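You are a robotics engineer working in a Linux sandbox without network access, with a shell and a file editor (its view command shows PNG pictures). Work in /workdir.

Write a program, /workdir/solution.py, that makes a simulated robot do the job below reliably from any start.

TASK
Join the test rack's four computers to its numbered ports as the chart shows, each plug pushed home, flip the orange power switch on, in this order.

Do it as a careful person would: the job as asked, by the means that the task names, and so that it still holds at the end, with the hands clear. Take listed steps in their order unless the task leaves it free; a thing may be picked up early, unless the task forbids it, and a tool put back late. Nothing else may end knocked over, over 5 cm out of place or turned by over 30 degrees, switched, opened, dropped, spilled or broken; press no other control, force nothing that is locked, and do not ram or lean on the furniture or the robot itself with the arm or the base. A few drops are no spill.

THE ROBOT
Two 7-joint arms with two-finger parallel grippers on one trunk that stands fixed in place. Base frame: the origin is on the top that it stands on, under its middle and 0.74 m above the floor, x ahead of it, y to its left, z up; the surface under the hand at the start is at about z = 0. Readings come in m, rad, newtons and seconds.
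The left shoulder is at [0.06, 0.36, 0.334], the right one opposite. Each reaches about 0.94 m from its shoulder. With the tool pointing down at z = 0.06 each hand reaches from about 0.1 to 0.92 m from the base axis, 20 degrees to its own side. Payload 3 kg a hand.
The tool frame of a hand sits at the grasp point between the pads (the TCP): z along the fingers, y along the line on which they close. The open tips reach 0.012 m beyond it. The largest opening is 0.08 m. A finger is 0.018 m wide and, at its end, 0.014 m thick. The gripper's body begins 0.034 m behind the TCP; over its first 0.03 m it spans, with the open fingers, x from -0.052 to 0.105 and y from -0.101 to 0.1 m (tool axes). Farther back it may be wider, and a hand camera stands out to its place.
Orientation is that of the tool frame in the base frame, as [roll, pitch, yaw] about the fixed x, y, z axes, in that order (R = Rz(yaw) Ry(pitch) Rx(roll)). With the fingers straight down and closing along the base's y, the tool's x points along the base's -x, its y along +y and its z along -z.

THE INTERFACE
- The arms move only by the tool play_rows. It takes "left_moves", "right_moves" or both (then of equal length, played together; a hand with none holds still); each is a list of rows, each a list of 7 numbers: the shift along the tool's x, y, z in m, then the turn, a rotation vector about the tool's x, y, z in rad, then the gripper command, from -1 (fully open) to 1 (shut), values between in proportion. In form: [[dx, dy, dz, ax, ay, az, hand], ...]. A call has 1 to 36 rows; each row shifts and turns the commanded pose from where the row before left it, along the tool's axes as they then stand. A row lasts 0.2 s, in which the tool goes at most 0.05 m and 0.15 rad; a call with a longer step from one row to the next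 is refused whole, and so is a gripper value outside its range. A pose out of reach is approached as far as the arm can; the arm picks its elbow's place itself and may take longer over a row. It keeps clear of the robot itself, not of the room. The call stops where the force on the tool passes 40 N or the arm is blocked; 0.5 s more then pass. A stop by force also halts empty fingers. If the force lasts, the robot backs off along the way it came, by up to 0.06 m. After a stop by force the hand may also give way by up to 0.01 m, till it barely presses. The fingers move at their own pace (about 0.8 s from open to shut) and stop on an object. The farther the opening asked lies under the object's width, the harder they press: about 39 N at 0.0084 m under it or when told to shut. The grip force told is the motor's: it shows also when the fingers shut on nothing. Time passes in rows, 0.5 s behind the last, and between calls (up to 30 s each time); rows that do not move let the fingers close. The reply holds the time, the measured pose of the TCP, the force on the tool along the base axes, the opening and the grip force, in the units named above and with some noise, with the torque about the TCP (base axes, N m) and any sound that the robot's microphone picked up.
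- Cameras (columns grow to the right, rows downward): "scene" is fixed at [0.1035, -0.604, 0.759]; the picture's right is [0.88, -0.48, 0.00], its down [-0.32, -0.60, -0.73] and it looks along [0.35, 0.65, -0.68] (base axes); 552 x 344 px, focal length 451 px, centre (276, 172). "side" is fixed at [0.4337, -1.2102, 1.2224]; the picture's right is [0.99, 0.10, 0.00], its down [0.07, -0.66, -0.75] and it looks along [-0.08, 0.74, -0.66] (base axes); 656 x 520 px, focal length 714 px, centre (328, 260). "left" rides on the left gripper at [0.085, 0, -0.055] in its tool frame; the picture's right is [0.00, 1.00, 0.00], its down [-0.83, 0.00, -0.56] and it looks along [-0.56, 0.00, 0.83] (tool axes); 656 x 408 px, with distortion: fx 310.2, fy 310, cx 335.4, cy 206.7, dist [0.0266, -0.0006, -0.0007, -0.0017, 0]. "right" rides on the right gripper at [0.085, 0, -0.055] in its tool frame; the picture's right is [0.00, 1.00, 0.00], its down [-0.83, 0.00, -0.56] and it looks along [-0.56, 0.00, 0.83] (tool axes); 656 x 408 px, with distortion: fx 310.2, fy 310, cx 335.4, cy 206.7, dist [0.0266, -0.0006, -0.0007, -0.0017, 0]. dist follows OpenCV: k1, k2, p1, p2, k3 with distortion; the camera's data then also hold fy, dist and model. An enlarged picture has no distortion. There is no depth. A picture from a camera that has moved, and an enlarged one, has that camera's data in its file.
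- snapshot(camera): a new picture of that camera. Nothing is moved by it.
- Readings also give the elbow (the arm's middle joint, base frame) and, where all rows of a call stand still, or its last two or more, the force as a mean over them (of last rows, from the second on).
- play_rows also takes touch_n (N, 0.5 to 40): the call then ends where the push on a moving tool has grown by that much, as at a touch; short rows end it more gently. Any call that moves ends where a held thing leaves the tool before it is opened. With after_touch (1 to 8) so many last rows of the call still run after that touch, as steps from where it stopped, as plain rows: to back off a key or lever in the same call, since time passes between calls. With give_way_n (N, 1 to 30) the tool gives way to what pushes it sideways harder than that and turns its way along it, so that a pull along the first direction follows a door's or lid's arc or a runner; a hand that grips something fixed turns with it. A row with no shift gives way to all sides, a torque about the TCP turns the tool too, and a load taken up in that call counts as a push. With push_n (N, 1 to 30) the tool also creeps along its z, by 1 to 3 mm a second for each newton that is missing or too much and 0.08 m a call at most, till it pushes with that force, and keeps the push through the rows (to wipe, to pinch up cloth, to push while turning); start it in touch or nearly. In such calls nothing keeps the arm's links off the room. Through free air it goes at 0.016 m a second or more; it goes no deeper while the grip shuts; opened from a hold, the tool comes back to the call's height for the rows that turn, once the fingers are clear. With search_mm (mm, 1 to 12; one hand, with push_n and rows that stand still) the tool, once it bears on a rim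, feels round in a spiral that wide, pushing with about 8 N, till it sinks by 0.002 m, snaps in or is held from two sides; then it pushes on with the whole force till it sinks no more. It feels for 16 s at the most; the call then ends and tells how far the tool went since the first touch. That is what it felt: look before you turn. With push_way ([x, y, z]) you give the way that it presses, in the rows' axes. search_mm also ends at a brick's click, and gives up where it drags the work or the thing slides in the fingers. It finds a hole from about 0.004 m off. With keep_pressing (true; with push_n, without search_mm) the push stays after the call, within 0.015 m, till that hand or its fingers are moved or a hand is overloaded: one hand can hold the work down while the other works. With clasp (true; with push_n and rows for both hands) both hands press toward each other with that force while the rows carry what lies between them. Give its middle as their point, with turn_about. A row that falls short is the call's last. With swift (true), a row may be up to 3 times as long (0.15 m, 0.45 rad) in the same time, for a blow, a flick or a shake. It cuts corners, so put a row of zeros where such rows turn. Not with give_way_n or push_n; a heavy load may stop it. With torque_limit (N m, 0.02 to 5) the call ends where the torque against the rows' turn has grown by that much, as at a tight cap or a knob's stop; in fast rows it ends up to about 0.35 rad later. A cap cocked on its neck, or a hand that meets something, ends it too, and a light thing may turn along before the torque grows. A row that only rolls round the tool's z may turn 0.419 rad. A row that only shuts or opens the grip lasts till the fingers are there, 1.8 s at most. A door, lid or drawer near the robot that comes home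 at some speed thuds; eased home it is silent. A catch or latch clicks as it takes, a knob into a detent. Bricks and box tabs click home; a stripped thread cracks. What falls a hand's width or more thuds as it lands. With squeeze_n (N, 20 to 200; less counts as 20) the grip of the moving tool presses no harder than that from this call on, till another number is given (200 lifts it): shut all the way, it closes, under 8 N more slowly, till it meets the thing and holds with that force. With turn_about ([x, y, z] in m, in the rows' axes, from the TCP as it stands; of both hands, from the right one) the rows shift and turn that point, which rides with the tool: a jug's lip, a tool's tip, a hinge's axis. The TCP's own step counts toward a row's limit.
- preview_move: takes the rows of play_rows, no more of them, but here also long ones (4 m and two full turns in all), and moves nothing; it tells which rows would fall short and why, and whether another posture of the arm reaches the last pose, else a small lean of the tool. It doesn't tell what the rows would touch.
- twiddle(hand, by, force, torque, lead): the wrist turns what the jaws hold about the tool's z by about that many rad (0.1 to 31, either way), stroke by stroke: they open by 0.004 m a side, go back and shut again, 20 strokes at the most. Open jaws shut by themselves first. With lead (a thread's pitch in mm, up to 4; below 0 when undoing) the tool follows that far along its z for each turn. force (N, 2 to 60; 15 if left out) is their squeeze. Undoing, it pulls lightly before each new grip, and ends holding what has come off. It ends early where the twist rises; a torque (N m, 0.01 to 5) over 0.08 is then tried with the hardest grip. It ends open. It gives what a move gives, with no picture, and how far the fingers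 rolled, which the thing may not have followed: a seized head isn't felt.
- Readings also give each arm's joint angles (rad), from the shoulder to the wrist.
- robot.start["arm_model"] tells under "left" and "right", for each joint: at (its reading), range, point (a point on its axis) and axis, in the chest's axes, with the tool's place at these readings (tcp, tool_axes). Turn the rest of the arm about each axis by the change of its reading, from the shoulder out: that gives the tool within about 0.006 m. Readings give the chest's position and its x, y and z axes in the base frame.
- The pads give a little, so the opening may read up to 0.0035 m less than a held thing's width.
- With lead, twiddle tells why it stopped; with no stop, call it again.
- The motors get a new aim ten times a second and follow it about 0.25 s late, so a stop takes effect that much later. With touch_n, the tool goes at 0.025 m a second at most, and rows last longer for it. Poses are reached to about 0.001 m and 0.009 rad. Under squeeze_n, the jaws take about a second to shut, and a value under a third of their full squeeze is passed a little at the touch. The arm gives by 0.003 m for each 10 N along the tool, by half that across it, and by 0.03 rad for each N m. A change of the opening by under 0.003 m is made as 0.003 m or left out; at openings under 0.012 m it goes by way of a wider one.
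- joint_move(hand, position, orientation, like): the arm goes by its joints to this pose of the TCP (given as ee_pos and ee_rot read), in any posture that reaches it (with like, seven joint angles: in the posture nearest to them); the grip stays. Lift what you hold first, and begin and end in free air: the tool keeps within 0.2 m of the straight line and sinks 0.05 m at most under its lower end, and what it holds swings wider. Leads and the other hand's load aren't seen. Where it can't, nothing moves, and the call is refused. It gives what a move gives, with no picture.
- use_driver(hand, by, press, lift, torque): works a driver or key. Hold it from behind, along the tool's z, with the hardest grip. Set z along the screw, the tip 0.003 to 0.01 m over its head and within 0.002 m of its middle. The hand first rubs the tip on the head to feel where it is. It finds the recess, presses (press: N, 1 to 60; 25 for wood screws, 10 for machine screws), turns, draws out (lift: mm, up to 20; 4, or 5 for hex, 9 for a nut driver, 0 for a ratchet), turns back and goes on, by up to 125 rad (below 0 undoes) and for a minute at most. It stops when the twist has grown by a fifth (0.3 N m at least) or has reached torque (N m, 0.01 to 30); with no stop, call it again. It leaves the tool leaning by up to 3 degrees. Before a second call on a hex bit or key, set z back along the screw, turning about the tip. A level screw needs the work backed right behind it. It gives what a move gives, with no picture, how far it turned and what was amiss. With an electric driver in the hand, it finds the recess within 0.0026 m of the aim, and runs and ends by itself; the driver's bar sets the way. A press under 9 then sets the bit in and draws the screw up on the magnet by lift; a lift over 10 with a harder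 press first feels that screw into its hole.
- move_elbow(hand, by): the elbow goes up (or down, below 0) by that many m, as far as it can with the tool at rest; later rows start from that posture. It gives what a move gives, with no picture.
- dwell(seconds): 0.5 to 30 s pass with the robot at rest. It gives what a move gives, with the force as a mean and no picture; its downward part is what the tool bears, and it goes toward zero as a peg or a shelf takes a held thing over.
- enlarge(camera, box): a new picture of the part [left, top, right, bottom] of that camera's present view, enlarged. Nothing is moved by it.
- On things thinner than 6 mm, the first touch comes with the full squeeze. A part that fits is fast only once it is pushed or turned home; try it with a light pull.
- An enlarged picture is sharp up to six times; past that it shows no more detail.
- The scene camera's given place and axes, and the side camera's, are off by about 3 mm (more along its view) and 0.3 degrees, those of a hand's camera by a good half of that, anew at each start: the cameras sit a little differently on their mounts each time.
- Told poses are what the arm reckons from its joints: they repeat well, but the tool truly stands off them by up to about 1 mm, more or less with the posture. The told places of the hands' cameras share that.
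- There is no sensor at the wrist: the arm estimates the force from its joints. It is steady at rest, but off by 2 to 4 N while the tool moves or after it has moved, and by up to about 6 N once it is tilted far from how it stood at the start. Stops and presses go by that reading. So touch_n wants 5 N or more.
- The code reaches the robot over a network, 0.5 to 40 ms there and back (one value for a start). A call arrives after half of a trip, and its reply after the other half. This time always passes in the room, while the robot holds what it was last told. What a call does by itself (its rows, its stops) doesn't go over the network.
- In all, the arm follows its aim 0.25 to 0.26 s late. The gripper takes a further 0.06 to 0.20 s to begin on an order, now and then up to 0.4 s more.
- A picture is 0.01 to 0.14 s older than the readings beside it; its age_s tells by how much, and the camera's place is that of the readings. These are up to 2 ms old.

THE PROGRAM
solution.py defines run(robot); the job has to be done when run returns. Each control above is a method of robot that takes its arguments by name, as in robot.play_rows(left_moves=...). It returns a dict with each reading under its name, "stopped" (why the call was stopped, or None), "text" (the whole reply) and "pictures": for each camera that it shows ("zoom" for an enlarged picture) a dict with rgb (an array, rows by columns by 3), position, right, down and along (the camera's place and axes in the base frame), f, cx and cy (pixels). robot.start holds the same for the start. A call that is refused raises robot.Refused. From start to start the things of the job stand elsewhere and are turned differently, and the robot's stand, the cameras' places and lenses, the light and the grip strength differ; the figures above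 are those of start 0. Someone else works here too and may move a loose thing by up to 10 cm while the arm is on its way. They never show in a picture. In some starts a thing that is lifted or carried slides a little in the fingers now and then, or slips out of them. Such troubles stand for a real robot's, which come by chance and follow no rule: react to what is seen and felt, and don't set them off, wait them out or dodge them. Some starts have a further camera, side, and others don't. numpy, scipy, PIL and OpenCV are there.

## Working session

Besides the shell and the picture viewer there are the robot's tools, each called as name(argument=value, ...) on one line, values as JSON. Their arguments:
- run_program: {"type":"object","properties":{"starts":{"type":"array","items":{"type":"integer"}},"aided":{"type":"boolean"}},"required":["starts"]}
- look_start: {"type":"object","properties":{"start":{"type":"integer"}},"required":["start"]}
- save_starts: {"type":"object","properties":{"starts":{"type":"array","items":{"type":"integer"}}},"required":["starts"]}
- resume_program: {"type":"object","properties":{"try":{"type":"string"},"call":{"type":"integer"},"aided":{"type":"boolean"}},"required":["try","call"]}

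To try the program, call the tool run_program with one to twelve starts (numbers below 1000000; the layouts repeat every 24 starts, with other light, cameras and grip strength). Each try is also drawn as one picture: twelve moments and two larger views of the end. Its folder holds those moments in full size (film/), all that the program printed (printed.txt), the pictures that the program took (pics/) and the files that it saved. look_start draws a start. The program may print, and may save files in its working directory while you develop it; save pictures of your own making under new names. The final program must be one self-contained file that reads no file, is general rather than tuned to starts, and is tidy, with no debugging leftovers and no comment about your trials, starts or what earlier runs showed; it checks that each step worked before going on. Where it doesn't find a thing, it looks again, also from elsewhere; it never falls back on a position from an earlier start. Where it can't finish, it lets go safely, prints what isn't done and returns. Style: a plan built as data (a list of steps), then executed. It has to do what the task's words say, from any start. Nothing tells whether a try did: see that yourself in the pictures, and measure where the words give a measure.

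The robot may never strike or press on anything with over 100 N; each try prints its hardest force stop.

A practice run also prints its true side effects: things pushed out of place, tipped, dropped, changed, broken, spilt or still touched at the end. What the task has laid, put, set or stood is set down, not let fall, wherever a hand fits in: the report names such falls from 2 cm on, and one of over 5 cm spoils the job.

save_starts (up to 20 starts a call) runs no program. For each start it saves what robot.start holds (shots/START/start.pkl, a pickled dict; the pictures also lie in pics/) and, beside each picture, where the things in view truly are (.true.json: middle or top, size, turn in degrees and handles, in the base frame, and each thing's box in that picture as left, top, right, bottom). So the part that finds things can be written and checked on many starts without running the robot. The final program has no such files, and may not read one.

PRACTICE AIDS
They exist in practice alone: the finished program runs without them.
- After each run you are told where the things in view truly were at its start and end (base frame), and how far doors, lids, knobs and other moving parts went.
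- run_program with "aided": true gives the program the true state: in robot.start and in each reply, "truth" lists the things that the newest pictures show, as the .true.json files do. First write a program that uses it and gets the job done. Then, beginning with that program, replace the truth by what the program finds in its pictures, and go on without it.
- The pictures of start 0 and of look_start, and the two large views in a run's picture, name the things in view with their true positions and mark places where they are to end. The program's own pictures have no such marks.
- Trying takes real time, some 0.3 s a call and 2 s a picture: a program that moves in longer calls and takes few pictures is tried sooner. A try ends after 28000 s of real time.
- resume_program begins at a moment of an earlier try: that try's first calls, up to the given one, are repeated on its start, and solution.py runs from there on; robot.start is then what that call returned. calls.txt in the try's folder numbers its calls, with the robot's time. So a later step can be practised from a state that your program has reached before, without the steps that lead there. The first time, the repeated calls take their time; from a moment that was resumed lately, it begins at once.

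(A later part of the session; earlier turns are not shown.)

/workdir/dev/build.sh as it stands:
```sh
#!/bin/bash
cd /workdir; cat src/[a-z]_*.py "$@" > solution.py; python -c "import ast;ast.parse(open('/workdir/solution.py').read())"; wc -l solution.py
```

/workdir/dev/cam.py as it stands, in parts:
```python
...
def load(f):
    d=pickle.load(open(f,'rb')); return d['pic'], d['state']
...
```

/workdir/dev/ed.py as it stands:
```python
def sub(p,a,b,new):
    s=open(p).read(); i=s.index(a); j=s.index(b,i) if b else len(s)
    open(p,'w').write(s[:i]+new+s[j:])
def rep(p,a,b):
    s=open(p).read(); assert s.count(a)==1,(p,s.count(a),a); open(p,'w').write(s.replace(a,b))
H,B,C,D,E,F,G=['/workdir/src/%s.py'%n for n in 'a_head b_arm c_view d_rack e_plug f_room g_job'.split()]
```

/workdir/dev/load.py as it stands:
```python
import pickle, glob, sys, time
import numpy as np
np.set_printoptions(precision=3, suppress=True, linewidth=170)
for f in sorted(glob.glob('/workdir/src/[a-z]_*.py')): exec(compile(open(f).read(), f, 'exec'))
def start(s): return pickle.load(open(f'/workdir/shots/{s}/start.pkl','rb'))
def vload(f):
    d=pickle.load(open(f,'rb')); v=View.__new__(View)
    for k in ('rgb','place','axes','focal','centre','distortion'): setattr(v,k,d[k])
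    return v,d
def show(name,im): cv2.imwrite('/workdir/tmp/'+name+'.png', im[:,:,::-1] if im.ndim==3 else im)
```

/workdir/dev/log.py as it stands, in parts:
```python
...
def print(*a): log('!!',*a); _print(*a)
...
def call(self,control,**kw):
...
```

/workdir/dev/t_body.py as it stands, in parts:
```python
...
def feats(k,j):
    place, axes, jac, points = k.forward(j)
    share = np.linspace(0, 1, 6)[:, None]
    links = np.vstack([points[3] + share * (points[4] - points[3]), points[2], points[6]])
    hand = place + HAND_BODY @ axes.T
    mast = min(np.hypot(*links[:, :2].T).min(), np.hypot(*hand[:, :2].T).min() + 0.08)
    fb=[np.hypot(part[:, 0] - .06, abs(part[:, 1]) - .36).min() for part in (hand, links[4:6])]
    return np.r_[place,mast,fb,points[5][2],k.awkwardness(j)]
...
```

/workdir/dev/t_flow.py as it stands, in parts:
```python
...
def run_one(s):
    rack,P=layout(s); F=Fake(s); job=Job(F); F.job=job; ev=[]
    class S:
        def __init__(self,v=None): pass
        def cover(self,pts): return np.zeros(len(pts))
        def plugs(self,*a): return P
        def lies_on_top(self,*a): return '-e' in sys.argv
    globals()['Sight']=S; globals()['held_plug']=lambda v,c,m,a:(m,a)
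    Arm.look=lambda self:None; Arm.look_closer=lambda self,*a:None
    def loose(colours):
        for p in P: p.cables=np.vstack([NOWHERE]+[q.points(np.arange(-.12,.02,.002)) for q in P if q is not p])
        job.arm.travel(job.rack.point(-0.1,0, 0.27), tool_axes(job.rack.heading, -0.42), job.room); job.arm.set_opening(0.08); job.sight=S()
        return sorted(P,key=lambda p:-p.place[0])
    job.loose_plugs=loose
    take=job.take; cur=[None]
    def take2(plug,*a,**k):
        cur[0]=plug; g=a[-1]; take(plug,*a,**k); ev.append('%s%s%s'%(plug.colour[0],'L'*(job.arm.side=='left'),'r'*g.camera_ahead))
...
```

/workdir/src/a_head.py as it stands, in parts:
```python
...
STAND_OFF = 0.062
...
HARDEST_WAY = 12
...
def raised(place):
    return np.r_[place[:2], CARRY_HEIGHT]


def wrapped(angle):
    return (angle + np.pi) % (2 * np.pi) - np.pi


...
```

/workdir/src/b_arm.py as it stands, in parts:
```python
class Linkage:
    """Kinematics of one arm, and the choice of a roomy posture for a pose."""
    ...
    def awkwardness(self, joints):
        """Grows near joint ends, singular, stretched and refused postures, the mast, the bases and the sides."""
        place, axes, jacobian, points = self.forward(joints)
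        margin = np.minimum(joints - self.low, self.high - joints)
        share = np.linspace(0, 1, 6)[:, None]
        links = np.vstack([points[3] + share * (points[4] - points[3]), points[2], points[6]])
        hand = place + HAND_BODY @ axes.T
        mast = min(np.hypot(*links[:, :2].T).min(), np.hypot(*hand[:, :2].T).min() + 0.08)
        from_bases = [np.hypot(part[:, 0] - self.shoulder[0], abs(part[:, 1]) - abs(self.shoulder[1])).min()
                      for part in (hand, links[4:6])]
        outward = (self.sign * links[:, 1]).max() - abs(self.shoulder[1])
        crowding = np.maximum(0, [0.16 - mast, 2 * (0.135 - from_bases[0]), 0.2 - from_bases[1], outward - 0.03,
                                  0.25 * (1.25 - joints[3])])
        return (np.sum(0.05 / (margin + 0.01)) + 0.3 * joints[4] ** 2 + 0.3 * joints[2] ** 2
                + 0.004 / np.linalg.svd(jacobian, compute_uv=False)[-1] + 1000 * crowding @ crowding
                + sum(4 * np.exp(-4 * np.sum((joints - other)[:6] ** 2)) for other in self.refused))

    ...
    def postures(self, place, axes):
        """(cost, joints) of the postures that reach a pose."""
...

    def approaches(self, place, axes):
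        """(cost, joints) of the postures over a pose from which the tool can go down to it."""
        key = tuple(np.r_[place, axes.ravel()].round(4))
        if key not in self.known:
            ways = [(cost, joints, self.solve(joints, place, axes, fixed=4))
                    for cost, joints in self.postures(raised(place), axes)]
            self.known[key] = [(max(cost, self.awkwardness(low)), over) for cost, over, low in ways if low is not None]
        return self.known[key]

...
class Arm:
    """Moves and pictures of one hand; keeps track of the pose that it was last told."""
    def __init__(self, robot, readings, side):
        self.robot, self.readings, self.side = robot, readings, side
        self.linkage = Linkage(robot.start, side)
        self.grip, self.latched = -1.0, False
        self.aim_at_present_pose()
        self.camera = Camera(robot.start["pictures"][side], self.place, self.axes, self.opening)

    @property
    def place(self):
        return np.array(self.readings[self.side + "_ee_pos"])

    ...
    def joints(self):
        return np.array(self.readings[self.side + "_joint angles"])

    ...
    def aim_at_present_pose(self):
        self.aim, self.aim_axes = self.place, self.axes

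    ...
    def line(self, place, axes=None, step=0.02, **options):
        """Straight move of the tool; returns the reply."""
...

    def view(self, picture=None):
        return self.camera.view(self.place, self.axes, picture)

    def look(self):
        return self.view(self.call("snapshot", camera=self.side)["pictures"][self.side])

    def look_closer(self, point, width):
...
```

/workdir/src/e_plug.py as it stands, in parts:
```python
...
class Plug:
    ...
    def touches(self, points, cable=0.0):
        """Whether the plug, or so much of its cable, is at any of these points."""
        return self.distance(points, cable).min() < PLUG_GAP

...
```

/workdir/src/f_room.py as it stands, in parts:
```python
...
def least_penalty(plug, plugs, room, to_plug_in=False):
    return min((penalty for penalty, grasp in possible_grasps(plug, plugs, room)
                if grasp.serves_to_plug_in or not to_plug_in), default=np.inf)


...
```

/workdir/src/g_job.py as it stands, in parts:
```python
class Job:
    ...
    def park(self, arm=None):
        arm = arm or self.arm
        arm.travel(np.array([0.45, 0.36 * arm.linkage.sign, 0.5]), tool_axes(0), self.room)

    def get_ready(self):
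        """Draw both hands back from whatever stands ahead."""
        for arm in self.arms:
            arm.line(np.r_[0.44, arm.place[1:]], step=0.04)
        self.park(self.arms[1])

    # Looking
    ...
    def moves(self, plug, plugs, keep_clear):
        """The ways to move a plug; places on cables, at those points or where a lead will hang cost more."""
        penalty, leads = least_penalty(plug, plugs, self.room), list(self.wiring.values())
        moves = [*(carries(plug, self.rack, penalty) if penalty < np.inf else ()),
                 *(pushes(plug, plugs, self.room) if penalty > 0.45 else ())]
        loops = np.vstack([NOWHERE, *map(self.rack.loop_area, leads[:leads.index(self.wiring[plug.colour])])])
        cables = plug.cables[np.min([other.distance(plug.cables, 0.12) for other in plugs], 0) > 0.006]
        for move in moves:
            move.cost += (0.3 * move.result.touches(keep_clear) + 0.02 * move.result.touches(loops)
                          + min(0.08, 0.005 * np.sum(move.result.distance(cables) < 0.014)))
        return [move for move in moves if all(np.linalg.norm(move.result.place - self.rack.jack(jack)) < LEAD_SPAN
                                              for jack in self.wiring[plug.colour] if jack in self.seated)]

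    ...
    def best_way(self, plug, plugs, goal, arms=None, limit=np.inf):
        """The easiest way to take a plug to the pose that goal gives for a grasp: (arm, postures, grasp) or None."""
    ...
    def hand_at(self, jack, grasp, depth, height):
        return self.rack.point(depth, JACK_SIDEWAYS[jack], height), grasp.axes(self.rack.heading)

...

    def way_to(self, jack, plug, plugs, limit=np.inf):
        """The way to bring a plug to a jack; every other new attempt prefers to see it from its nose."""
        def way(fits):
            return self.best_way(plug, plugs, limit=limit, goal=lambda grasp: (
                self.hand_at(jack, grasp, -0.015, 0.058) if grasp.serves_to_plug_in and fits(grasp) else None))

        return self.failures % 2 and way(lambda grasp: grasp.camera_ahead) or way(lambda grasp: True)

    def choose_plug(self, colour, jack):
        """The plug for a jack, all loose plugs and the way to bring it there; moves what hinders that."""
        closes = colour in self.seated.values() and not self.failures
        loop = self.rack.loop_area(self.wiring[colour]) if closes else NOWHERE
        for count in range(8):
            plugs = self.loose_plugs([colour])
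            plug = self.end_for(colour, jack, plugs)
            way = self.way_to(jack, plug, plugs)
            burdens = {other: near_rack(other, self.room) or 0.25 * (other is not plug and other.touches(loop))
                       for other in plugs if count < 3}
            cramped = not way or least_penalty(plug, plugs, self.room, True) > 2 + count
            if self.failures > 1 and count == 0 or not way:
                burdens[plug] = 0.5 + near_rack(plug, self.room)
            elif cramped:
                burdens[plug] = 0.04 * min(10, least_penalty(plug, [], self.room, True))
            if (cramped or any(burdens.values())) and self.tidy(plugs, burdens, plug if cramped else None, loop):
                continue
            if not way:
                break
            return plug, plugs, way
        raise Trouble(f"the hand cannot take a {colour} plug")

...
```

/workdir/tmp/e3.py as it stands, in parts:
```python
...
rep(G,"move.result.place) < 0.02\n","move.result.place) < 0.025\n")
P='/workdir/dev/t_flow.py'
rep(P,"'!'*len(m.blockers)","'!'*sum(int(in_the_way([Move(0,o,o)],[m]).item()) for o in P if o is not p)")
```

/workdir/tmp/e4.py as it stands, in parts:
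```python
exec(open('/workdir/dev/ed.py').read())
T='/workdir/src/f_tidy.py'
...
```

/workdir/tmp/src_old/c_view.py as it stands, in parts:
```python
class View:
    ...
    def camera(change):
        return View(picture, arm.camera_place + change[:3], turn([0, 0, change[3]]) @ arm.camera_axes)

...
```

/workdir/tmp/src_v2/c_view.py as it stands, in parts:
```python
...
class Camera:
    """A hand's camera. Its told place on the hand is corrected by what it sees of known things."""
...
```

```bash
cd /workdir && python - <<'EOF'
exec(open('dev/ed.py').read())
sub(B,"        mast = min(np.hypot(*links","        return (np.sum(0.05","""        mast, own, other = np.zeros(2), self.shoulder[:2], self.shoulder[:2] * [1, -1]
        crowding = np.maximum(0, [max(0.16 - level_gap(links, mast), 0.08 - level_gap(hand, mast)),
                                  4 * (0.128 - min(level_gap(hand, own), level_gap(hand, other))),
                                  0.2 - level_gap(links[4:6], own), 3 * (0.225 - level_gap(links[4:6], other)),
                                  (self.sign * links[:, 1]).max() - abs(own[1]) - 0.03, 0.25 * (1.25 - joints[3])])
""")
rep(H,"def wrapped(angle):","""def level_gap(points, place):
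    \"\"\"Least distance, seen from above, of these points from a place.\"\"\"
    return np.linalg.norm(np.asarray(points)[:, :2] - place[:2], axis=1).min()


def wrapped(angle):""")
rep(B,"""        self.grip, self.latched = -1.0, False
        self.aim_at_present_pose()
        self.camera = Camera(robot.start["pictures"][side], self.place, self.axes, self.opening)
""","""        self.grip, self.latched, self.camera = -1.0, False, None
        self.aim_at_present_pose()
""")
rep(B,"""    def view(self, picture=None):
        return self.camera.view(self.place, self.axes, picture)

    def look(self):
        return self.view(self.call("snapshot", camera=self.side)["pictures"][self.side])
""","""    def snapshot(self):
        return self.call("snapshot", camera=self.side)["pictures"][self.side]

    def calibrate(self):
        self.camera = Camera(self.snapshot(), self.place, self.axes, self.opening)

    def view(self, picture=None):
        return self.camera.view(self.place, self.axes, picture)

    def look(self):
        return self.view(self.snapshot())
""")
rep(G,"""        \"\"\"Draw both hands back from whatever stands ahead.\"\"\"
        for arm in self.arms:
            arm.line(np.r_[0.44, arm.place[1:]], step=0.04)
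        self.park(self.arms[1])
""","""        \"\"\"Lift both hands over the chart, behind which the fingers may hang, and only then draw them back.\"\"\"
        for arm in self.arms:
            arm.line(np.r_[arm.place[:2], max(arm.place[2], 0.44)])
            arm.line(np.r_[0.44, arm.place[1:]], step=0.04)
            arm.calibrate()
        self.park(self.arms[1])
""")
rep(G,"""            move.cost += (0.3 * move.result.touches(keep_clear) + 0.02 * move.result.touches(loops)
""","""            move.cost += (0.3 * move.result.touches(keep_clear) + 0.02 * move.result.touches(loops)
                          + 5 * max(0, 0.245 - level_gap([arm.linkage.shoulder for arm in self.arms], move.result.place))
""")
rep(G,"""        \"\"\"The ways to move a plug; places on cables, at those points or where a lead will hang cost more.\"\"\"
        penalty, leads = least_penalty(plug, plugs, self.room), list(self.wiring.values())
""","""        \"\"\"The ways to move a plug; places at those points, in a loop to come, by an arm or on cables cost more.\"\"\"
        penalty, leads = least_penalty(plug, plugs, self.room), list(self.wiring.values())
        shoulders = [arm.linkage.shoulder for arm in self.arms]
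""")
rep(G,"level_gap([arm.linkage.shoulder for arm in self.arms], move.result.place))","level_gap(shoulders, move.result.place))")
rep(G,"            way = self.way_to(jack, plug, plugs)\n","            way = self.way_to(jack, plug, plugs, HARDEST_WAY + 2 * count)\n")
rep(G,"""            if not way:
                break
            return plug, plugs, way
""","""            way = way or self.way_to(jack, plug, plugs, np.inf)
            if not way:
                break
            return plug, plugs, way
""")
rep(G,"def way_to(self, jack, plug, plugs, limit=np.inf):","def way_to(self, jack, plug, plugs, limit):")
rep('dev/t_flow.py',"Arm.look=lambda self:None;","Arm.calibrate=lambda self:None; Arm.look=lambda self:None;")
EOF
export OMP_NUM_THREADS=1; (timeout 570 python dev/t_flow.py 12 11 8 2 -e > tmp/f1.txt 2>&1 & timeout 570 python dev/t_flow.py 18 19 15 9 -e > tmp/f2.txt 2>&1; wait); cat tmp/f1.txt tmp/f2.txt
```

```text
plug the red lead into its computer: the arm finds no way to that pose
   !! line unreachable left [0.298 0.36  0.077]
plug the red lead into its computer: the arm finds no way to that pose
   !! line unreachable left [0.298 0.36  0.074]
12 UNDONE g | [b s73] (y s-18 a48) [b s75] | yr b (r s8 a-12) (r s-0 a-12) rL (r s7 a-24) yr b g nocarry nocarry nocarry nocarry nocarry nocarry nocarry nocarry nocarry nocarry nocarry nocarry rr rL calls 263 53s
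11 ok rr g | (y s-64) [b s67] [y s-62] [b s80] | yr b (r s0 a72) yr b g rr calls 214 21s
8 ok rr g | (r s-18 a48) [y s-81] [b s113] [b s102] [y s-81] | yr b (r s-9 a24) yr b g rr calls 225 27s
2 ok rr g | (y s-64) [b s94] [y s-60] [b s87] | yr b (r s-0 a48) yr (g s24) b g rr calls 228 29s
   !! line unreachable left [0.294 0.308 0.076]
18 ok g | (b s40) [b s39] | yr b (rr s24) (rr s-8 a12) rL (rr s95 a-23) yr (g s16) b g r calls 252 45s
19 ok rr | (y s-16) [bL s94] [bL s87] (yr s-36 a-36) | yr b g (r s-48) y bLr g rr calls 230 27s
   !! line unreachable right [ 0.169 -0.105  0.074]
15 ok rr g | (gL s32) [b s87] [y s-80] [b s82] [y s-84] | yr b yr (gL s40) b g rr calls 234 36s
9 ok rr g | (g s48) [y s-67] (bL s85 a23) [y s-67] [bL s91] | yr b yr b g rr calls 225 34s
```

```bash
cd /workdir && cat > tmp/dbg.py <<'EOF'
import sys
sys.argv=['x','-e','-v']
exec(open('/workdir/dev/t_flow.py').read())
tr=Arm.travel
def tr2(self,place,axes,room,slack=0.12,like=None):
    try: return tr(self,place,axes,room,slack,like)
    except Trouble:
        print('FAIL',self.side,self.place,self.joints,self.linkage.awkwardness(self.joints),'->',place,like,slack,[(round(c,1),j.round(2)) for c,j in self.linkage.postures(place,axes)]); raise
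Arm.travel=tr2
run_one(12)
EOF
OMP_NUM_THREADS=1 python tmp/dbg.py 2>&1 | cut -c1-700
```

```text
  take green [-0.15  -0.01   0.006] 57.0 right Grasp(skew=0, tilt=0.05, roll=0, ahead=-0.003, opening=0.025, camera_ahead=False)
  take yellow [-0.088  0.044  0.006] -110.0 right Grasp(skew=-0.4, tilt=0.05, roll=0.12, ahead=-0.003, opening=0.033, camera_ahead=False)
  take yellow [-0.123  0.006  0.006] -115.0 right Grasp(skew=0, tilt=0.25, roll=0, ahead=-0.003, opening=0.025, camera_ahead=True)
  take blue [-0.115 -0.203  0.006] 140.0 right Grasp(skew=0, tilt=0.05, roll=0, ahead=-0.003, opening=0.025, camera_ahead=False)
  take red [-0.13   0.141  0.006] -89.0 right Grasp(skew=0, tilt=0.05, roll=0, ahead=-0.003, opening=0.025, camera_ahead=False)
  take red [-0.123  0.153  0.006] -86.0 right Grasp(skew=-0.2, tilt=0.05, roll=0, ahead=-0.003, opening=0.029, camera_ahead=False)
  take red [-0.124  0.165  0.006] -86.0 left Grasp(skew=-0.4, tilt=0.25, roll=-0.12, ahead=-0.003, opening=0.033, camera_ahead=False)
FAIL left [0.293 0.335 0.077] [ 2.194  0.28  -1.949  3.032  0.97   0.61  -2.595] 5.558277789223795 -> [0.353 0.38  0.074] [ 0.135  0.136 -0.287  3.006 -0.3   -0.253  0.155] 0.015 []
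plug the red lead into its computer: the arm finds no way to that pose
  take red [-0.124  0.165  0.006] -86.0 right Grasp(skew=0, tilt=0.05, roll=0, ahead=-0.003, opening=0.025, camera_ahead=False)
  take yellow [-0.13   0.059  0.006] -110.0 right Grasp(skew=0, tilt=0.05, roll=0, ahead=-0.003, opening=0.025, camera_ahead=True)
  take blue [-0.154 -0.219  0.006] 139.0 right Grasp(skew=0, tilt=0.05, roll=0, ahead=-0.003, opening=0.025, camera_ahead=False)
  take green [-0.187  0.014  0.006] 57.0 right Grasp(skew=0, tilt=0.05, roll=0, ahead=-0.003, opening=0.025, camera_ahead=False)
  take red [-0.174  0.14   0.006] -89.0 right Grasp(skew=0.4, tilt=0.05, roll=-0.12, ahead=-0.003, opening=0.033, camera_ahead=True)
   !! line unreachable left [0.298 0.36  0.077]
  take red [-0.118  0.189  0.006] -84.0 left Grasp(skew=-0.2, tilt=0.25, roll=-0.12, ahead=-0.003, opening=0.029, camera_ahead=False)
FAIL left [0.298 0.36  0.077] [ 1.11   0.365 -0.901  2.908  1.424  0.555 -2.838] 1.503184521143737 -> [0.353 0.38  0.074] [ 0.135  0.136 -0.287  3.006 -0.3   -0.253  0.155] 0.015 []
plug the red lead into its computer: the arm finds no way to that pose
   !! line unreachable left [0.298 0.36  0.074]
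12 UNDONE g | [b s73] (y s-18 a48) [b s75] | yr b (r s8 a-12) (r s-0 a-12) rL (r s7 a-24) yr b g nocarry nocarry nocarry nocarry nocarry nocarry nocarry nocarry nocarry nocarry nocarry nocarry rr rL calls 263 51s
```

```bash
cd /workdir && python - <<'EOF'
exec(open('dev/ed.py').read())
rep(B,'''    def approaches(self, place, axes):
        """(cost, joints) of the postures over a pose from which the tool can go down to it."""
''','''    def approaches(self, place, axes, back=0.0):
        """(cost, joints) of the postures over a pose, and so far back, from which the tool can go down to it."""
''')
rep(B,"self.postures(raised(place), axes)]","self.postures(raised(place - back), axes)]")
rep(G,"""        def way(fits):
            return self.best_way(plug, plugs, limit=limit, goal=lambda grasp: (
                self.hand_at(jack, grasp, -0.015, 0.058) if grasp.serves_to_plug_in and fits(grasp) else None))
""","""        def way(fits):
            return self.best_way(plug, plugs, limit=limit, goal=lambda grasp: (
                (*self.hand_at(jack, grasp, -0.015, 0.058), (STAND_OFF - 0.015) * self.rack.inward)
                if grasp.serves_to_plug_in and fits(grasp) else None))
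""")
EOF
export OMP_NUM_THREADS=1; (timeout 570 python tmp/dbg.py > tmp/f1.txt 2>&1 & timeout 570 python dev/t_flow.py 18 17 14 -e > tmp/f2.txt 2>&1; wait); cat tmp/f1.txt tmp/f2.txt | cut -c1-400; python - <<'EOF'
exec(open('/workdir/dev/load.py').read())
k=Linkage(start(0),'left'); print(k.low,k.high)
EOF
```

```text
  take green [-0.15  -0.01   0.006] 57.0 right Grasp(skew=0, tilt=0.05, roll=0, ahead=-0.003, opening=0.025, camera_ahead=False)
  take yellow [-0.088  0.044  0.006] -110.0 right Grasp(skew=-0.4, tilt=0.05, roll=0.12, ahead=-0.003, opening=0.033, camera_ahead=False)
  take yellow [-0.123  0.006  0.006] -115.0 right Grasp(skew=0, tilt=0.25, roll=0, ahead=-0.003, opening=0.025, camera_ahead=True)
  take blue [-0.115 -0.203  0.006] 140.0 right Grasp(skew=0, tilt=0.05, roll=0, ahead=-0.003, opening=0.025, camera_ahead=False)
  take red [-0.13   0.141  0.006] -89.0 right Grasp(skew=0, tilt=0.05, roll=0, ahead=-0.003, opening=0.025, camera_ahead=False)
  take red [-0.123  0.153  0.006] -86.0 right Grasp(skew=-0.2, tilt=0.05, roll=0, ahead=-0.003, opening=0.029, camera_ahead=False)
  take red [-0.124  0.165  0.006] -86.0 right Grasp(skew=0, tilt=0.05, roll=0, ahead=-0.003, opening=0.025, camera_ahead=False)
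   !! line unreachable left [0.298 0.35  0.076]
  take red [-0.117  0.177  0.006] -84.0 left Grasp(skew=-0.2, tilt=0.05, roll=-0.12, ahead=-0.007, opening=0.029, camera_ahead=False)
  take yellow [-0.13   0.059  0.006] -110.0 right Grasp(skew=0, tilt=0.05, roll=0, ahead=-0.003, opening=0.025, camera_ahead=True)
  take blue [-0.154 -0.219  0.006] 139.0 right Grasp(skew=0, tilt=0.05, roll=0, ahead=-0.003, opening=0.025, camera_ahead=False)
  take green [-0.187  0.014  0.006] 57.0 right Grasp(skew=0, tilt=0.05, roll=0, ahead=-0.003, opening=0.025, camera_ahead=False)
  take red [-0.174  0.14   0.006] -89.0 right Grasp(skew=0.4, tilt=0.05, roll=-0.12, ahead=-0.003, opening=0.033, camera_ahead=True)
12 ok g | [b s73] (y s-18 a48) [b s75] | yr b (r s8 a-12) (r s-0 a-12) (r s8 a-12) rL yr b g nocarry nocarry rr calls 247 46s
   !! line unreachable left [0.294 0.308 0.076]
18 ok g | (b s40) [b s39] | yr b (rr s24) (rr s-8 a12) rL (rr s95 a-23) yr (g s16) b g r calls 252 43s
17 ok rr | (gL s46 a-12) (gL s32) [y s-67] [b s74] [y s-60] [b s74] | yr b gLr yr b gLr rr calls 240 44s
14 ok | (g s16) (r s-43 a-36) (g s16) (r s-68 a24) [y s-107] [b s60] [b s60] [y^ s-13] [y s-87] | yr b g rr yr b g rr calls 262 40s
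[-2.862 -1.728 -2.862  0.105 -2.862 -0.576 -3.648] [2.862 1.728 2.862 3.037 2.862 3.124 2.077]
```

```bash
cd /workdir && grep -n -B8 -A3 "fingers' way" runs/033_start36/log.txt | cut -c1-250; grep -n -B8 -A1 "sits badly" runs/033_start35/log.txt | cut -c1-250;  dev/build.sh dev/log.py; cp -r src tmp/src_v3
```

```text
498-  634 r joint 449.6 -360.7 500.0 F 1 0 0 w80.0 [-0.0, -0.5, 0.0, 2.2, 0.0, 1.5, -0.0] 
499-  635 l play_ 450.0 360.1 499.6 F -0 -0 0 w24.6  
500-  637 l joint 375.9 307.2 316.7 F 0 1 -0 w24.6 [0.6, -0.8, -0.4, 2.8, -0.3, 1.1, -0.1] 
501-  638 l joint 339.5 280.7 225.8 F 1 0 -0 w24.6 [0.6, -0.7, -0.5, 3.0, -0.3, 0.9, -0.3] 
502-  641 l joint 302.8 254.8 74.1 F -1 -2 1 w24.6 [2.3, 0.3, -1.7, 3.0, 1.2, 0.5, -1.5] 
503-  PIC v053_take b(404,19,49|0,88) b(204,-22,6|132,90) g(404,-51,48|0,90) g(231,177,6|86,90) r(404,381,48|0,90) r(203,220,6|-84,90) y(404,311,48|0,90) y(304,251,6|-59,90)
504-  643 l play_ 303.0 253.6 46.9 F 1 1 -0 w24.6  
505-  646 l play_ 302.1 253.5 21.7 F -4 -1 4 w24.6  TOUCH
506:!! plug the yellow lead into its port: something is in the fingers' way at the yellow plug
507-  647 l play_ 302.9 254.2 73.7 F 1 -1 0 w24.6  
508-> plug_in yellow 2
509-  651 l joint 284.8 65.2 269.8 F 2 -1 0 w24.6 [0.8, -0.3, -0.0, 2.5, 0.3, 1.2, 0.6] 
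512-  700 r play_ 320.4 -27.8 19.2 F 2 -2 0 w12.8  
513-  702 r play_ 320.7 -28.8 77.7 F 2 -1 -1 w12.8  
514-  704 r joint 353.2 -15.1 74.1 F 1 -2 -2 w13.0 [1.6, 0.3, -0.7, 2.6, 0.0, 0.1, 1.0] 
515-  705 r play_ 352.7 -14.4 60.4 F 1 -2 -1 w13.0  
516-  705 r play_ 352.7 -14.6 60.5 F 1 -2 -1 w13.0  
517-  PIC v057_present b(404,-81,48|1,90) b(355,-15,49|1,88) g(404,-151,48|0,89) g(203,35,6|91,90) r(404,281,48|1,89) r(124,143,6|-155,90) y(404,145,48|0,89) y(404,211,48|0,89)
518-< held_plug [[ 0.3521 -0.0142  0.0498] rot[ 0.     0.06  -0.001]]
519-> insert blue 7 [ 0.3521 -0.0142  0.0498] rot[ 0.     0.06  -0.001]
520:!! plug the blue lead into its port: the blue plug sits badly in the fingers
521-  706 r play_ 353.1 -15.2 74.2 F 3 -2 -2 w13.0  
1702 solution.py
```

run_program(starts=[47,161,60,66,48,53,56,58,51,52], aided=true)

```text
start 47: the program ran to its end; ended at 422 s after 295 calls; force stops 0; side effects: none; picture: runs/035_start47/film.png
truly, at the start (base frame, m): red patch lead middle [0.217, 0.306, 0.003]; red plug middle [0.247, 0.181, 0.006], turned -157.0 degrees; red plug middle [0.287, 0.198, 0.006], turned -157.0 degrees; yellow patch lead middle [0.336, 0.213, 0.003]; yellow plug middle [0.261, 0.108, 0.006], turned 159.0 degrees; yellow plug middle [0.302, 0.092, 0.006], turned 159.0 degrees; green patch lead middle [0.175, -0.093, 0.003]; green plug middle [0.23, 0.023, 0.006], turned -35.0 degrees; green plug middle [0.266, -0.003, 0.006], turned -35.0 degrees; blue patch lead middle [0.377, -0.161, 0.003]; blue plug middle [0.326, -0.043, 0.006], turned 16.0 degrees; blue plug middle [0.369, -0.033, 0.006], turned 14.0 degrees; orange power switch middle [0.436, -0.021, 0.089], slid to 0.0 (shut 0.0, open 0.016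); patch chart middle [0.612, 0.045, 0.187], turned -91.0 degrees
truly, at the end (base frame, m): red patch lead middle [0.299, 0.159, 0.027]; red plug middle [0.404, 0.018, 0.048], turned -92.0 degrees; red plug middle [0.402, 0.28, 0.049], turned -88.0 degrees; yellow patch lead middle [0.364, 0.091, 0.05]; yellow plug middle [0.404, 0.145, 0.049], turned -90.0 degrees; yellow plug middle [0.404, 0.21, 0.048], turned -88.0 degrees; green patch lead middle [0.294, -0.035, 0.024]; green plug middle [0.404, 0.081, 0.048], turned -89.0 degrees; green plug middle [0.404, -0.151, 0.048], turned -90.0 degrees; blue patch lead middle [0.281, -0.05, 0.025]; blue plug middle [0.404, -0.016, 0.048], turned -88.0 degrees; blue plug middle [0.404, -0.081, 0.048], turned -90.0 degrees; orange power switch middle [0.452, -0.021, 0.089], slid to 0.016 (shut 0.0, open 0.016)
truly, parts that move: orange power switch slides from 0 (shut) to 16 (open) mm: 0 at the start, 0 to 16 on the way, 16 at the end
check the plugs: a yellow plug has come out
check the plugs: the yellow plug sits badly in the fingers
END 8 seated, t=422

start 161: the program ran to its end; ended at 570 s after 343 calls; force stops 0; side effects: none; picture: runs/035_start161/film.png
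truly, at the start (base frame, m): red patch lead middle [0.123, 0.148, 0.003]; red plug middle [0.181, 0.033, 0.006], turned -143.0 degrees; red plug middle [0.216, 0.059, 0.006], turned -144.0 degrees; yellow patch lead middle [0.273, 0.215, 0.003]; yellow plug middle [0.265, 0.087, 0.006], turned -173.0 degrees; yellow plug middle [0.308, 0.092, 0.006], turned -174.0 degrees; green patch lead middle [0.202, -0.21, 0.003]; green plug middle [0.156, -0.081, 0.006], turned 14.0 degrees; green plug middle [0.192, -0.094, 0.006], turned 18.0 degrees; blue patch lead middle [0.256, -0.181, 0.004]; blue plug middle [0.276, -0.057, 0.006], turned -20.0 degrees; blue plug middle [0.318, -0.066, 0.006], turned -21.0 degrees; orange power switch middle [0.386, -0.071, 0.089], slid to 0.0 (shut 0.0, open 0.016); patch chart middle [0.559, -0.089, 0.187], turned -90.0 degrees
truly, at the end (base frame, m): red patch lead middle [0.248, 0.099, 0.031]; red plug middle [0.354, -0.033, 0.048], turned -90.0 degrees; red plug middle [0.355, 0.231, 0.048], turned -90.0 degrees; yellow patch lead middle [0.231, 0.128, 0.024]; yellow plug middle [0.355, 0.095, 0.048], turned -90.0 degrees; yellow plug middle [0.354, 0.161, 0.048], turned -90.0 degrees; green patch lead middle [0.244, -0.085, 0.026]; green plug middle [0.354, 0.031, 0.048], turned -90.0 degrees; green plug middle [0.354, -0.201, 0.048], turned -90.0 degrees; blue patch lead middle [0.232, -0.106, 0.024]; blue plug middle [0.354, -0.065, 0.048], turned -89.0 degrees; blue plug middle [0.354, -0.131, 0.048], turned -90.0 degrees; orange power switch middle [0.402, -0.071, 0.089], slid to 0.016 (shut 0.0, open 0.016)
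truly, parts that move: orange power switch slides from 0 (shut) to 16 (open) mm: 0 at the start, 0 to 16 on the way, 16 at the end
END 8 seated, t=570

start 60: the program ran to its end; ended at 960 s after 515 calls; force stops 0; side effects: none; picture: runs/035_start60/film.png
truly, at the start (base frame, m): red patch lead middle [0.261, 0.431, 0.003]; red plug middle [0.241, 0.305, 0.006], turned -179.0 degrees; red plug middle [0.285, 0.306, 0.006], turned -179.0 degrees; yellow patch lead middle [0.35, 0.335, 0.003]; yellow plug middle [0.285, 0.224, 0.006], turned 160.0 degrees; yellow plug middle [0.327, 0.209, 0.006], turned 160.0 degrees; green patch lead middle [0.178, 0.061, 0.003]; green plug middle [0.228, 0.179, 0.006], turned -33.0 degrees; green plug middle [0.265, 0.155, 0.006], turned -33.0 degrees; blue patch lead middle [0.392, -0.116, 0.003]; blue plug middle [0.32, -0.01, 0.006], turned 24.0 degrees; blue plug middle [0.36, 0.008, 0.006], turned 24.0 degrees; orange power switch middle [0.436, 0.079, 0.089], slid to 0.0 (shut 0.0, open 0.016); patch chart middle [0.636, 0.205, 0.187], turned -88.0 degrees
truly, at the end (base frame, m): red patch lead middle [0.299, 0.25, 0.029]; red plug middle [0.404, 0.117, 0.048], turned -90.0 degrees; red plug middle [0.404, 0.381, 0.048], turned -90.0 degrees; yellow patch lead middle [0.281, 0.279, 0.024]; yellow plug middle [0.404, 0.245, 0.048], turned -90.0 degrees; yellow plug middle [0.404, 0.312, 0.048], turned -91.0 degrees; green patch lead middle [0.293, 0.066, 0.027]; green plug middle [0.404, 0.181, 0.048], turned -90.0 degrees; green plug middle [0.404, -0.051, 0.048], turned -90.0 degrees; blue patch lead middle [0.283, 0.038, 0.022]; blue plug middle [0.404, 0.085, 0.048], turned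 -89.0 degrees; blue plug middle [0.404, 0.019, 0.048], turned -90.0 degrees; orange power switch middle [0.452, 0.079, 0.089], slid to 0.016 (shut 0.0, open 0.016); patch chart middle [0.636, 0.205, 0.187], turned -88.0 degrees
truly, parts that move: orange power switch slides from 0 (shut) to 16 (open) mm: 0 at the start, 0 to 16 on the way, 16 at the end
plug the red lead into its computer: something is in the fingers' way at the red plug
plug the red lead into its computer: something is in the fingers' way at the red plug
plug the red lead into its computer: something is in the fingers' way at the red plug
plug the red lead into its computer: something is in the fingers' way at the red plug
END 8 seated, t=960

start 66: the program ran to its end; ended at 646 s after 387 calls; force stops 0; side effects: none; picture: runs/035_start66/film.png
truly, at the start (base frame, m): red patch lead middle [0.219, 0.422, 0.004]; red plug middle [0.233, 0.294, 0.006], turned -163.0 degrees; red plug middle [0.276, 0.307, 0.006], turned -164.0 degrees; yellow patch lead middle [0.22, 0.311, 0.003]; yellow plug middle [0.24, 0.184, 0.006], turned -161.0 degrees; yellow plug middle [0.282, 0.198, 0.006], turned -161.0 degrees; green patch lead middle [0.266, -0.039, 0.003]; green plug middle [0.18, 0.056, 0.006], turned 32.0 degrees; green plug middle [0.217, 0.08, 0.006], turned 32.0 degrees; blue patch lead middle [0.371, -0.068, 0.003]; blue plug middle [0.29, 0.031, 0.006], turned 29.0 degrees; blue plug middle [0.328, 0.053, 0.006], turned 29.0 degrees; orange power switch middle [0.436, 0.079, 0.089], slid to 0.0 (shut 0.0, open 0.016); patch chart middle [0.645, 0.145, 0.187], turned -92.0 degrees; air station hood middle [0.325, -0.22, 0.032], turned -90.0 degrees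; air station base middle [0.325, -0.22, 0.024], turned -90.0 degrees
truly, at the end (base frame, m): red patch lead middle [0.299, 0.252, 0.031]; red plug middle [0.404, 0.117, 0.048], turned -90.0 degrees; red plug middle [0.404, 0.381, 0.048], turned -90.0 degrees; yellow patch lead middle [0.285, 0.268, 0.026]; yellow plug middle [0.404, 0.245, 0.047], turned -90.0 degrees; yellow plug middle [0.404, 0.311, 0.048], turned -91.0 degrees; green patch lead middle [0.293, 0.065, 0.029]; green plug middle [0.404, 0.181, 0.049], turned -90.0 degrees; green plug middle [0.404, -0.051, 0.048], turned -90.0 degrees; blue patch lead middle [0.282, 0.041, 0.024]; blue plug middle [0.404, 0.085, 0.048], turned -89.0 degrees; blue plug middle [0.404, 0.019, 0.048], turned -90.0 degrees; orange power switch middle [0.452, 0.079, 0.089], slid to 0.016 (shut 0.0, open 0.016)
truly, parts that move: orange power switch slides from 0 (shut) to 16 (open) mm: 0 at the start, 0 to 16 on the way, 16 at the end
plug the green lead into its computer: the green plug did not go home
plug the red lead into its computer: something is in the fingers' way at the red plug
END 8 seated, t=646

start 48: the program ran to its end; ended at 663 s after 434 calls; force stops 0; side effects: none; picture: runs/035_start48/film.png
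truly, at the start (base frame, m): red patch lead middle [0.223, 0.263, 0.003]; red plug middle [0.197, 0.14, 0.006], turned 176.0 degrees; red plug middle [0.24, 0.135, 0.006], turned 179.0 degrees; yellow patch lead middle [0.282, 0.273, 0.004]; yellow plug middle [0.336, 0.154, 0.006], turned -146.0 degrees; yellow plug middle [0.37, 0.183, 0.006], turned -151.0 degrees; green patch lead middle [0.185, -0.142, 0.003]; green plug middle [0.184, -0.014, 0.006], turned -9.0 degrees; green plug middle [0.227, -0.021, 0.006], turned -9.0 degrees; blue patch lead middle [0.27, -0.153, 0.003]; blue plug middle [0.297, -0.027, 0.006], turned -22.0 degrees; blue plug middle [0.338, -0.044, 0.006], turned -22.0 degrees; orange power switch middle [0.436, -0.021, 0.089], slid to 0.0 (shut 0.0, open 0.016); patch chart middle [0.644, -0.033, 0.187], turned -91.0 degrees
truly, at the end (base frame, m): red patch lead middle [0.299, 0.15, 0.034]; red plug middle [0.404, 0.017, 0.048], turned -90.0 degrees; red plug middle [0.404, 0.281, 0.048], turned -90.0 degrees; yellow patch lead middle [0.305, 0.207, 0.03]; yellow plug middle [0.404, 0.145, 0.049], turned -90.0 degrees; yellow plug middle [0.404, 0.211, 0.048], turned -90.0 degrees; green patch lead middle [0.293, -0.035, 0.029]; green plug middle [0.404, 0.081, 0.049], turned -90.0 degrees; green plug middle [0.404, -0.151, 0.048], turned -90.0 degrees; blue patch lead middle [0.281, -0.051, 0.024]; blue plug middle [0.404, -0.015, 0.048], turned -90.0 degrees; blue plug middle [0.404, -0.081, 0.048], turned -90.0 degrees; orange power switch middle [0.452, -0.021, 0.089], slid to 0.016 (shut 0.0, open 0.016)
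truly, parts that move: orange power switch slides from 0 (shut) to 16 (open) mm: 0 at the start, 0 to 16 on the way, 16 at the end
END 8 seated, t=662

start 53: the program ran to its end; ended at 389 s after 262 calls; force stops 0; side effects: none; picture: runs/035_start53/film.png
truly, at the start (base frame, m): red patch lead middle [0.274, 0.275, 0.003]; red plug middle [0.219, 0.16, 0.006], turned 164.0 degrees; red plug middle [0.261, 0.148, 0.006], turned 164.0 degrees; yellow patch lead middle [0.368, 0.335, 0.003]; yellow plug middle [0.308, 0.224, 0.006], turned 158.0 degrees; yellow plug middle [0.349, 0.208, 0.006], turned 158.0 degrees; green patch lead middle [0.216, -0.076, 0.003]; green plug middle [0.177, 0.046, 0.006], turned 8.0 degrees; green plug middle [0.22, 0.052, 0.006], turned 8.0 degrees; blue patch lead middle [0.317, -0.001, 0.003]; blue plug middle [0.309, 0.127, 0.006], turned -6.0 degrees; blue plug middle [0.353, 0.123, 0.006], turned -6.0 degrees; orange power switch middle [0.436, 0.029, 0.089], slid to 0.0 (shut 0.0, open 0.016); patch chart middle [0.635, 0.086, 0.187], turned -94.0 degrees
truly, at the end (base frame, m): red patch lead middle [0.3, 0.199, 0.027]; red plug middle [0.404, 0.067, 0.048], turned -90.0 degrees; red plug middle [0.404, 0.331, 0.048], turned -90.0 degrees; yellow patch lead middle [0.282, 0.219, 0.025]; yellow plug middle [0.404, 0.195, 0.048], turned -90.0 degrees; yellow plug middle [0.404, 0.261, 0.048], turned -90.0 degrees; green patch lead middle [0.293, 0.015, 0.029]; green plug middle [0.404, 0.131, 0.049], turned -90.0 degrees; green plug middle [0.404, -0.101, 0.048], turned -90.0 degrees; blue patch lead middle [0.281, -0.001, 0.024]; blue plug middle [0.404, 0.035, 0.048], turned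 -89.0 degrees; blue plug middle [0.404, -0.031, 0.048], turned -90.0 degrees; orange power switch middle [0.452, 0.029, 0.089], slid to 0.016 (shut 0.0, open 0.016)
truly, parts that move: orange power switch slides from 0 (shut) to 16 (open) mm: 0 at the start, 0 to 16 on the way, 16 at the end
END 8 seated, t=390

start 56: the program ran to its end; ended at 528 s after 319 calls; force stops 0; side effects: none; picture: runs/035_start56/film.png
truly, at the start (base frame, m): red patch lead middle [0.255, 0.36, 0.003]; red plug middle [0.241, 0.233, 0.006], turned -177.0 degrees; red plug middle [0.285, 0.235, 0.006], turned -177.0 degrees; yellow patch lead middle [0.367, 0.363, 0.003]; yellow plug middle [0.329, 0.24, 0.006], turned 173.0 degrees; yellow plug middle [0.373, 0.235, 0.006], turned 173.0 degrees; green patch lead middle [0.24, -0.043, 0.003]; green plug middle [0.176, 0.068, 0.006], turned 20.0 degrees; green plug middle [0.217, 0.083, 0.006], turned 20.0 degrees; blue patch lead middle [0.381, 0.039, 0.003]; blue plug middle [0.335, 0.153, 0.006], turned 23.0 degrees; blue plug middle [0.375, 0.17, 0.006], turned 23.0 degrees; orange power switch middle [0.436, 0.029, 0.089], slid to 0.0 (shut 0.0, open 0.016); patch chart middle [0.651, 0.055, 0.187], turned -89.0 degrees
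truly, at the end (base frame, m): red patch lead middle [0.3, 0.198, 0.026]; red plug middle [0.404, 0.067, 0.048], turned -90.0 degrees; red plug middle [0.404, 0.331, 0.047], turned -90.0 degrees; yellow patch lead middle [0.281, 0.227, 0.025]; yellow plug middle [0.404, 0.195, 0.048], turned -90.0 degrees; yellow plug middle [0.404, 0.261, 0.048], turned -90.0 degrees; green patch lead middle [0.293, 0.015, 0.028]; green plug middle [0.404, 0.131, 0.049], turned -89.0 degrees; green plug middle [0.405, -0.101, 0.048], turned -90.0 degrees; blue patch lead middle [0.283, 0.02, 0.024]; blue plug middle [0.404, 0.035, 0.049], turned -90.0 degrees; blue plug middle [0.404, -0.031, 0.048], turned -90.0 degrees; orange power switch middle [0.452, 0.029, 0.089], slid to 0.016 (shut 0.0, open 0.016)
truly, parts that move: orange power switch slides from 0 (shut) to 16 (open) mm: 0 at the start, 0 to 16 on the way, 16 at the end
END 8 seated, t=528

start 58: the program ran to its end; ended at 562 s after 354 calls; force stops 0; side effects: none; picture: runs/035_start58/film.png
truly, at the start (base frame, m): red patch lead middle [0.289, 0.208, 0.003]; red plug middle [0.22, 0.1, 0.006], turned 158.0 degrees; red plug middle [0.261, 0.083, 0.006], turned 157.0 degrees; yellow patch lead middle [0.375, 0.224, 0.003]; yellow plug middle [0.333, 0.107, 0.006], turned 164.0 degrees; yellow plug middle [0.375, 0.094, 0.006], turned 164.0 degrees; green patch lead middle [0.159, -0.148, 0.003]; green plug middle [0.2, -0.027, 0.006], turned -29.0 degrees; green plug middle [0.239, -0.048, 0.006], turned -29.0 degrees; blue patch lead middle [0.329, -0.187, 0.003]; blue plug middle [0.309, -0.074, 0.006], turned -3.0 degrees; blue plug middle [0.353, -0.077, 0.006],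 turned -3.0 degrees; orange power switch middle [0.436, -0.021, 0.089], slid to 0.0 (shut 0.0, open 0.016); patch chart middle [0.625, 0.008, 0.187], turned -91.0 degrees; air station hood middle [0.325, -0.32, 0.032], turned -90.0 degrees
truly, at the end (base frame, m): red patch lead middle [0.3, 0.149, 0.027]; red plug middle [0.404, 0.017, 0.048], turned -90.0 degrees; red plug middle [0.404, 0.281, 0.048], turned -90.0 degrees; yellow patch lead middle [0.283, 0.164, 0.024]; yellow plug middle [0.404, 0.145, 0.048], turned -90.0 degrees; yellow plug middle [0.404, 0.211, 0.048], turned -90.0 degrees; green patch lead middle [0.294, -0.035, 0.026]; green plug middle [0.404, 0.081, 0.048], turned -90.0 degrees; green plug middle [0.404, -0.151, 0.048], turned -90.0 degrees; blue patch lead middle [0.295, -0.056, 0.023]; blue plug middle [0.404, -0.015, 0.048], turned -90.0 degrees; blue plug middle [0.404, -0.081, 0.048], turned -90.0 degrees; orange power switch middle [0.452, -0.021, 0.089], slid to 0.016 (shut 0.0, open 0.016)
truly, parts that move: orange power switch slides from 0 (shut) to 16 (open) mm: 0 at the start, 0 to 16 on the way, 16 at the end
END 8 seated, t=562

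start 51: the program ran to its end; ended at 451 s after 278 calls; force stops 0; side effects: none; picture: runs/035_start51/film.png
truly, at the start (base frame, m): red patch lead middle [0.233, 0.209, 0.003]; red plug middle [0.168, 0.098, 0.006], turned 159.0 degrees; red plug middle [0.21, 0.083, 0.006], turned 159.0 degrees; yellow patch lead middle [0.384, 0.301, 0.003]; yellow plug middle [0.317, 0.194, 0.006], turned 154.0 degrees; yellow plug middle [0.356, 0.175, 0.006], turned 154.0 degrees; green patch lead middle [0.295, -0.202, 0.008]; green plug middle [0.279, -0.087, 0.006], turned -2.0 degrees; green plug middle [0.322, -0.089, 0.006], turned -3.0 degrees; blue patch lead middle [0.281, -0.075, 0.003]; blue plug middle [0.282, 0.054, 0.006], turned -10.0 degrees; blue plug middle [0.325, 0.046, 0.006], turned -10.0 degrees; orange power switch middle [0.436, -0.021, 0.089], slid to 0.0 (shut 0.0, open 0.016); patch chart middle [0.618, -0.032, 0.187], turned -91.0 degrees
truly, at the end (base frame, m): red patch lead middle [0.299, 0.149, 0.03]; red plug middle [0.404, 0.017, 0.048], turned -90.0 degrees; red plug middle [0.405, 0.281, 0.048], turned -90.0 degrees; yellow patch lead middle [0.282, 0.18, 0.023]; yellow plug middle [0.404, 0.145, 0.048], turned -90.0 degrees; yellow plug middle [0.405, 0.211, 0.048], turned -90.0 degrees; green patch lead middle [0.297, -0.037, 0.026]; green plug middle [0.404, 0.081, 0.049], turned -90.0 degrees; green plug middle [0.404, -0.151, 0.048], turned -90.0 degrees; blue patch lead middle [0.283, -0.062, 0.024]; blue plug middle [0.404, -0.015, 0.048], turned -90.0 degrees; blue plug middle [0.404, -0.081, 0.048], turned -89.0 degrees; orange power switch middle [0.452, -0.021, 0.089], slid to 0.016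 (shut 0.0, open 0.016)
truly, parts that move: orange power switch slides from 0 (shut) to 16 (open) mm: 0 at the start, 0 to 16 on the way, 16 at the end
END 8 seated, t=451

start 52: the program ran to its end; ended at 622 s after 388 calls; force stops 0; side effects: none; picture: runs/035_start52/film.png
truly, at the start (base frame, m): red patch lead middle [0.283, 0.244, 0.003]; red plug middle [0.217, 0.134, 0.006], turned 159.0 degrees; red plug middle [0.258, 0.118, 0.006], turned 159.0 degrees; yellow patch lead middle [0.371, 0.264, 0.003]; yellow plug middle [0.335, 0.141, 0.006], turned 174.0 degrees; yellow plug middle [0.379, 0.136, 0.006], turned 174.0 degrees; green patch lead middle [0.352, -0.208, 0.008]; green plug middle [0.34, -0.097, 0.006], turned -5.0 degrees; green plug middle [0.384, -0.101, 0.006], turned -5.0 degrees; blue patch lead middle [0.301, -0.118, 0.003]; blue plug middle [0.287, 0.009, 0.006], turned -3.0 degrees; blue plug middle [0.331, 0.007, 0.006], turned -3.0 degrees; orange power switch middle [0.436, -0.021, 0.089], slid to 0.0 (shut 0.0, open 0.016); patch chart middle [0.616, 0.089, 0.187], turned -89.0 degrees; air station hood middle [0.325, -0.32, 0.032], turned -90.0 degrees
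truly, at the end (base frame, m): red patch lead middle [0.299, 0.149, 0.031]; red plug middle [0.404, 0.017, 0.048], turned -90.0 degrees; red plug middle [0.404, 0.281, 0.048], turned -90.0 degrees; yellow patch lead middle [0.281, 0.181, 0.024]; yellow plug middle [0.404, 0.145, 0.048], turned -90.0 degrees; yellow plug middle [0.404, 0.211, 0.048], turned -90.0 degrees; green patch lead middle [0.3, -0.04, 0.025]; green plug middle [0.404, 0.081, 0.048], turned -89.0 degrees; green plug middle [0.404, -0.151, 0.048], turned -90.0 degrees; blue patch lead middle [0.287, -0.076, 0.023]; blue plug middle [0.404, -0.015, 0.048], turned -89.0 degrees; blue plug middle [0.404, -0.081, 0.048], turned -90.0 degrees; orange power switch middle [0.452, -0.021, 0.089], slid to 0.016 (shut 0.0, open 0.016)
truly, parts that move: orange power switch slides from 0 (shut) to 16 (open) mm: 0 at the start, 0 to 16 on the way, 16 at the end
plug the green lead into its computer: the green plug does not lie as it was seen
END 8 seated, t=622
```

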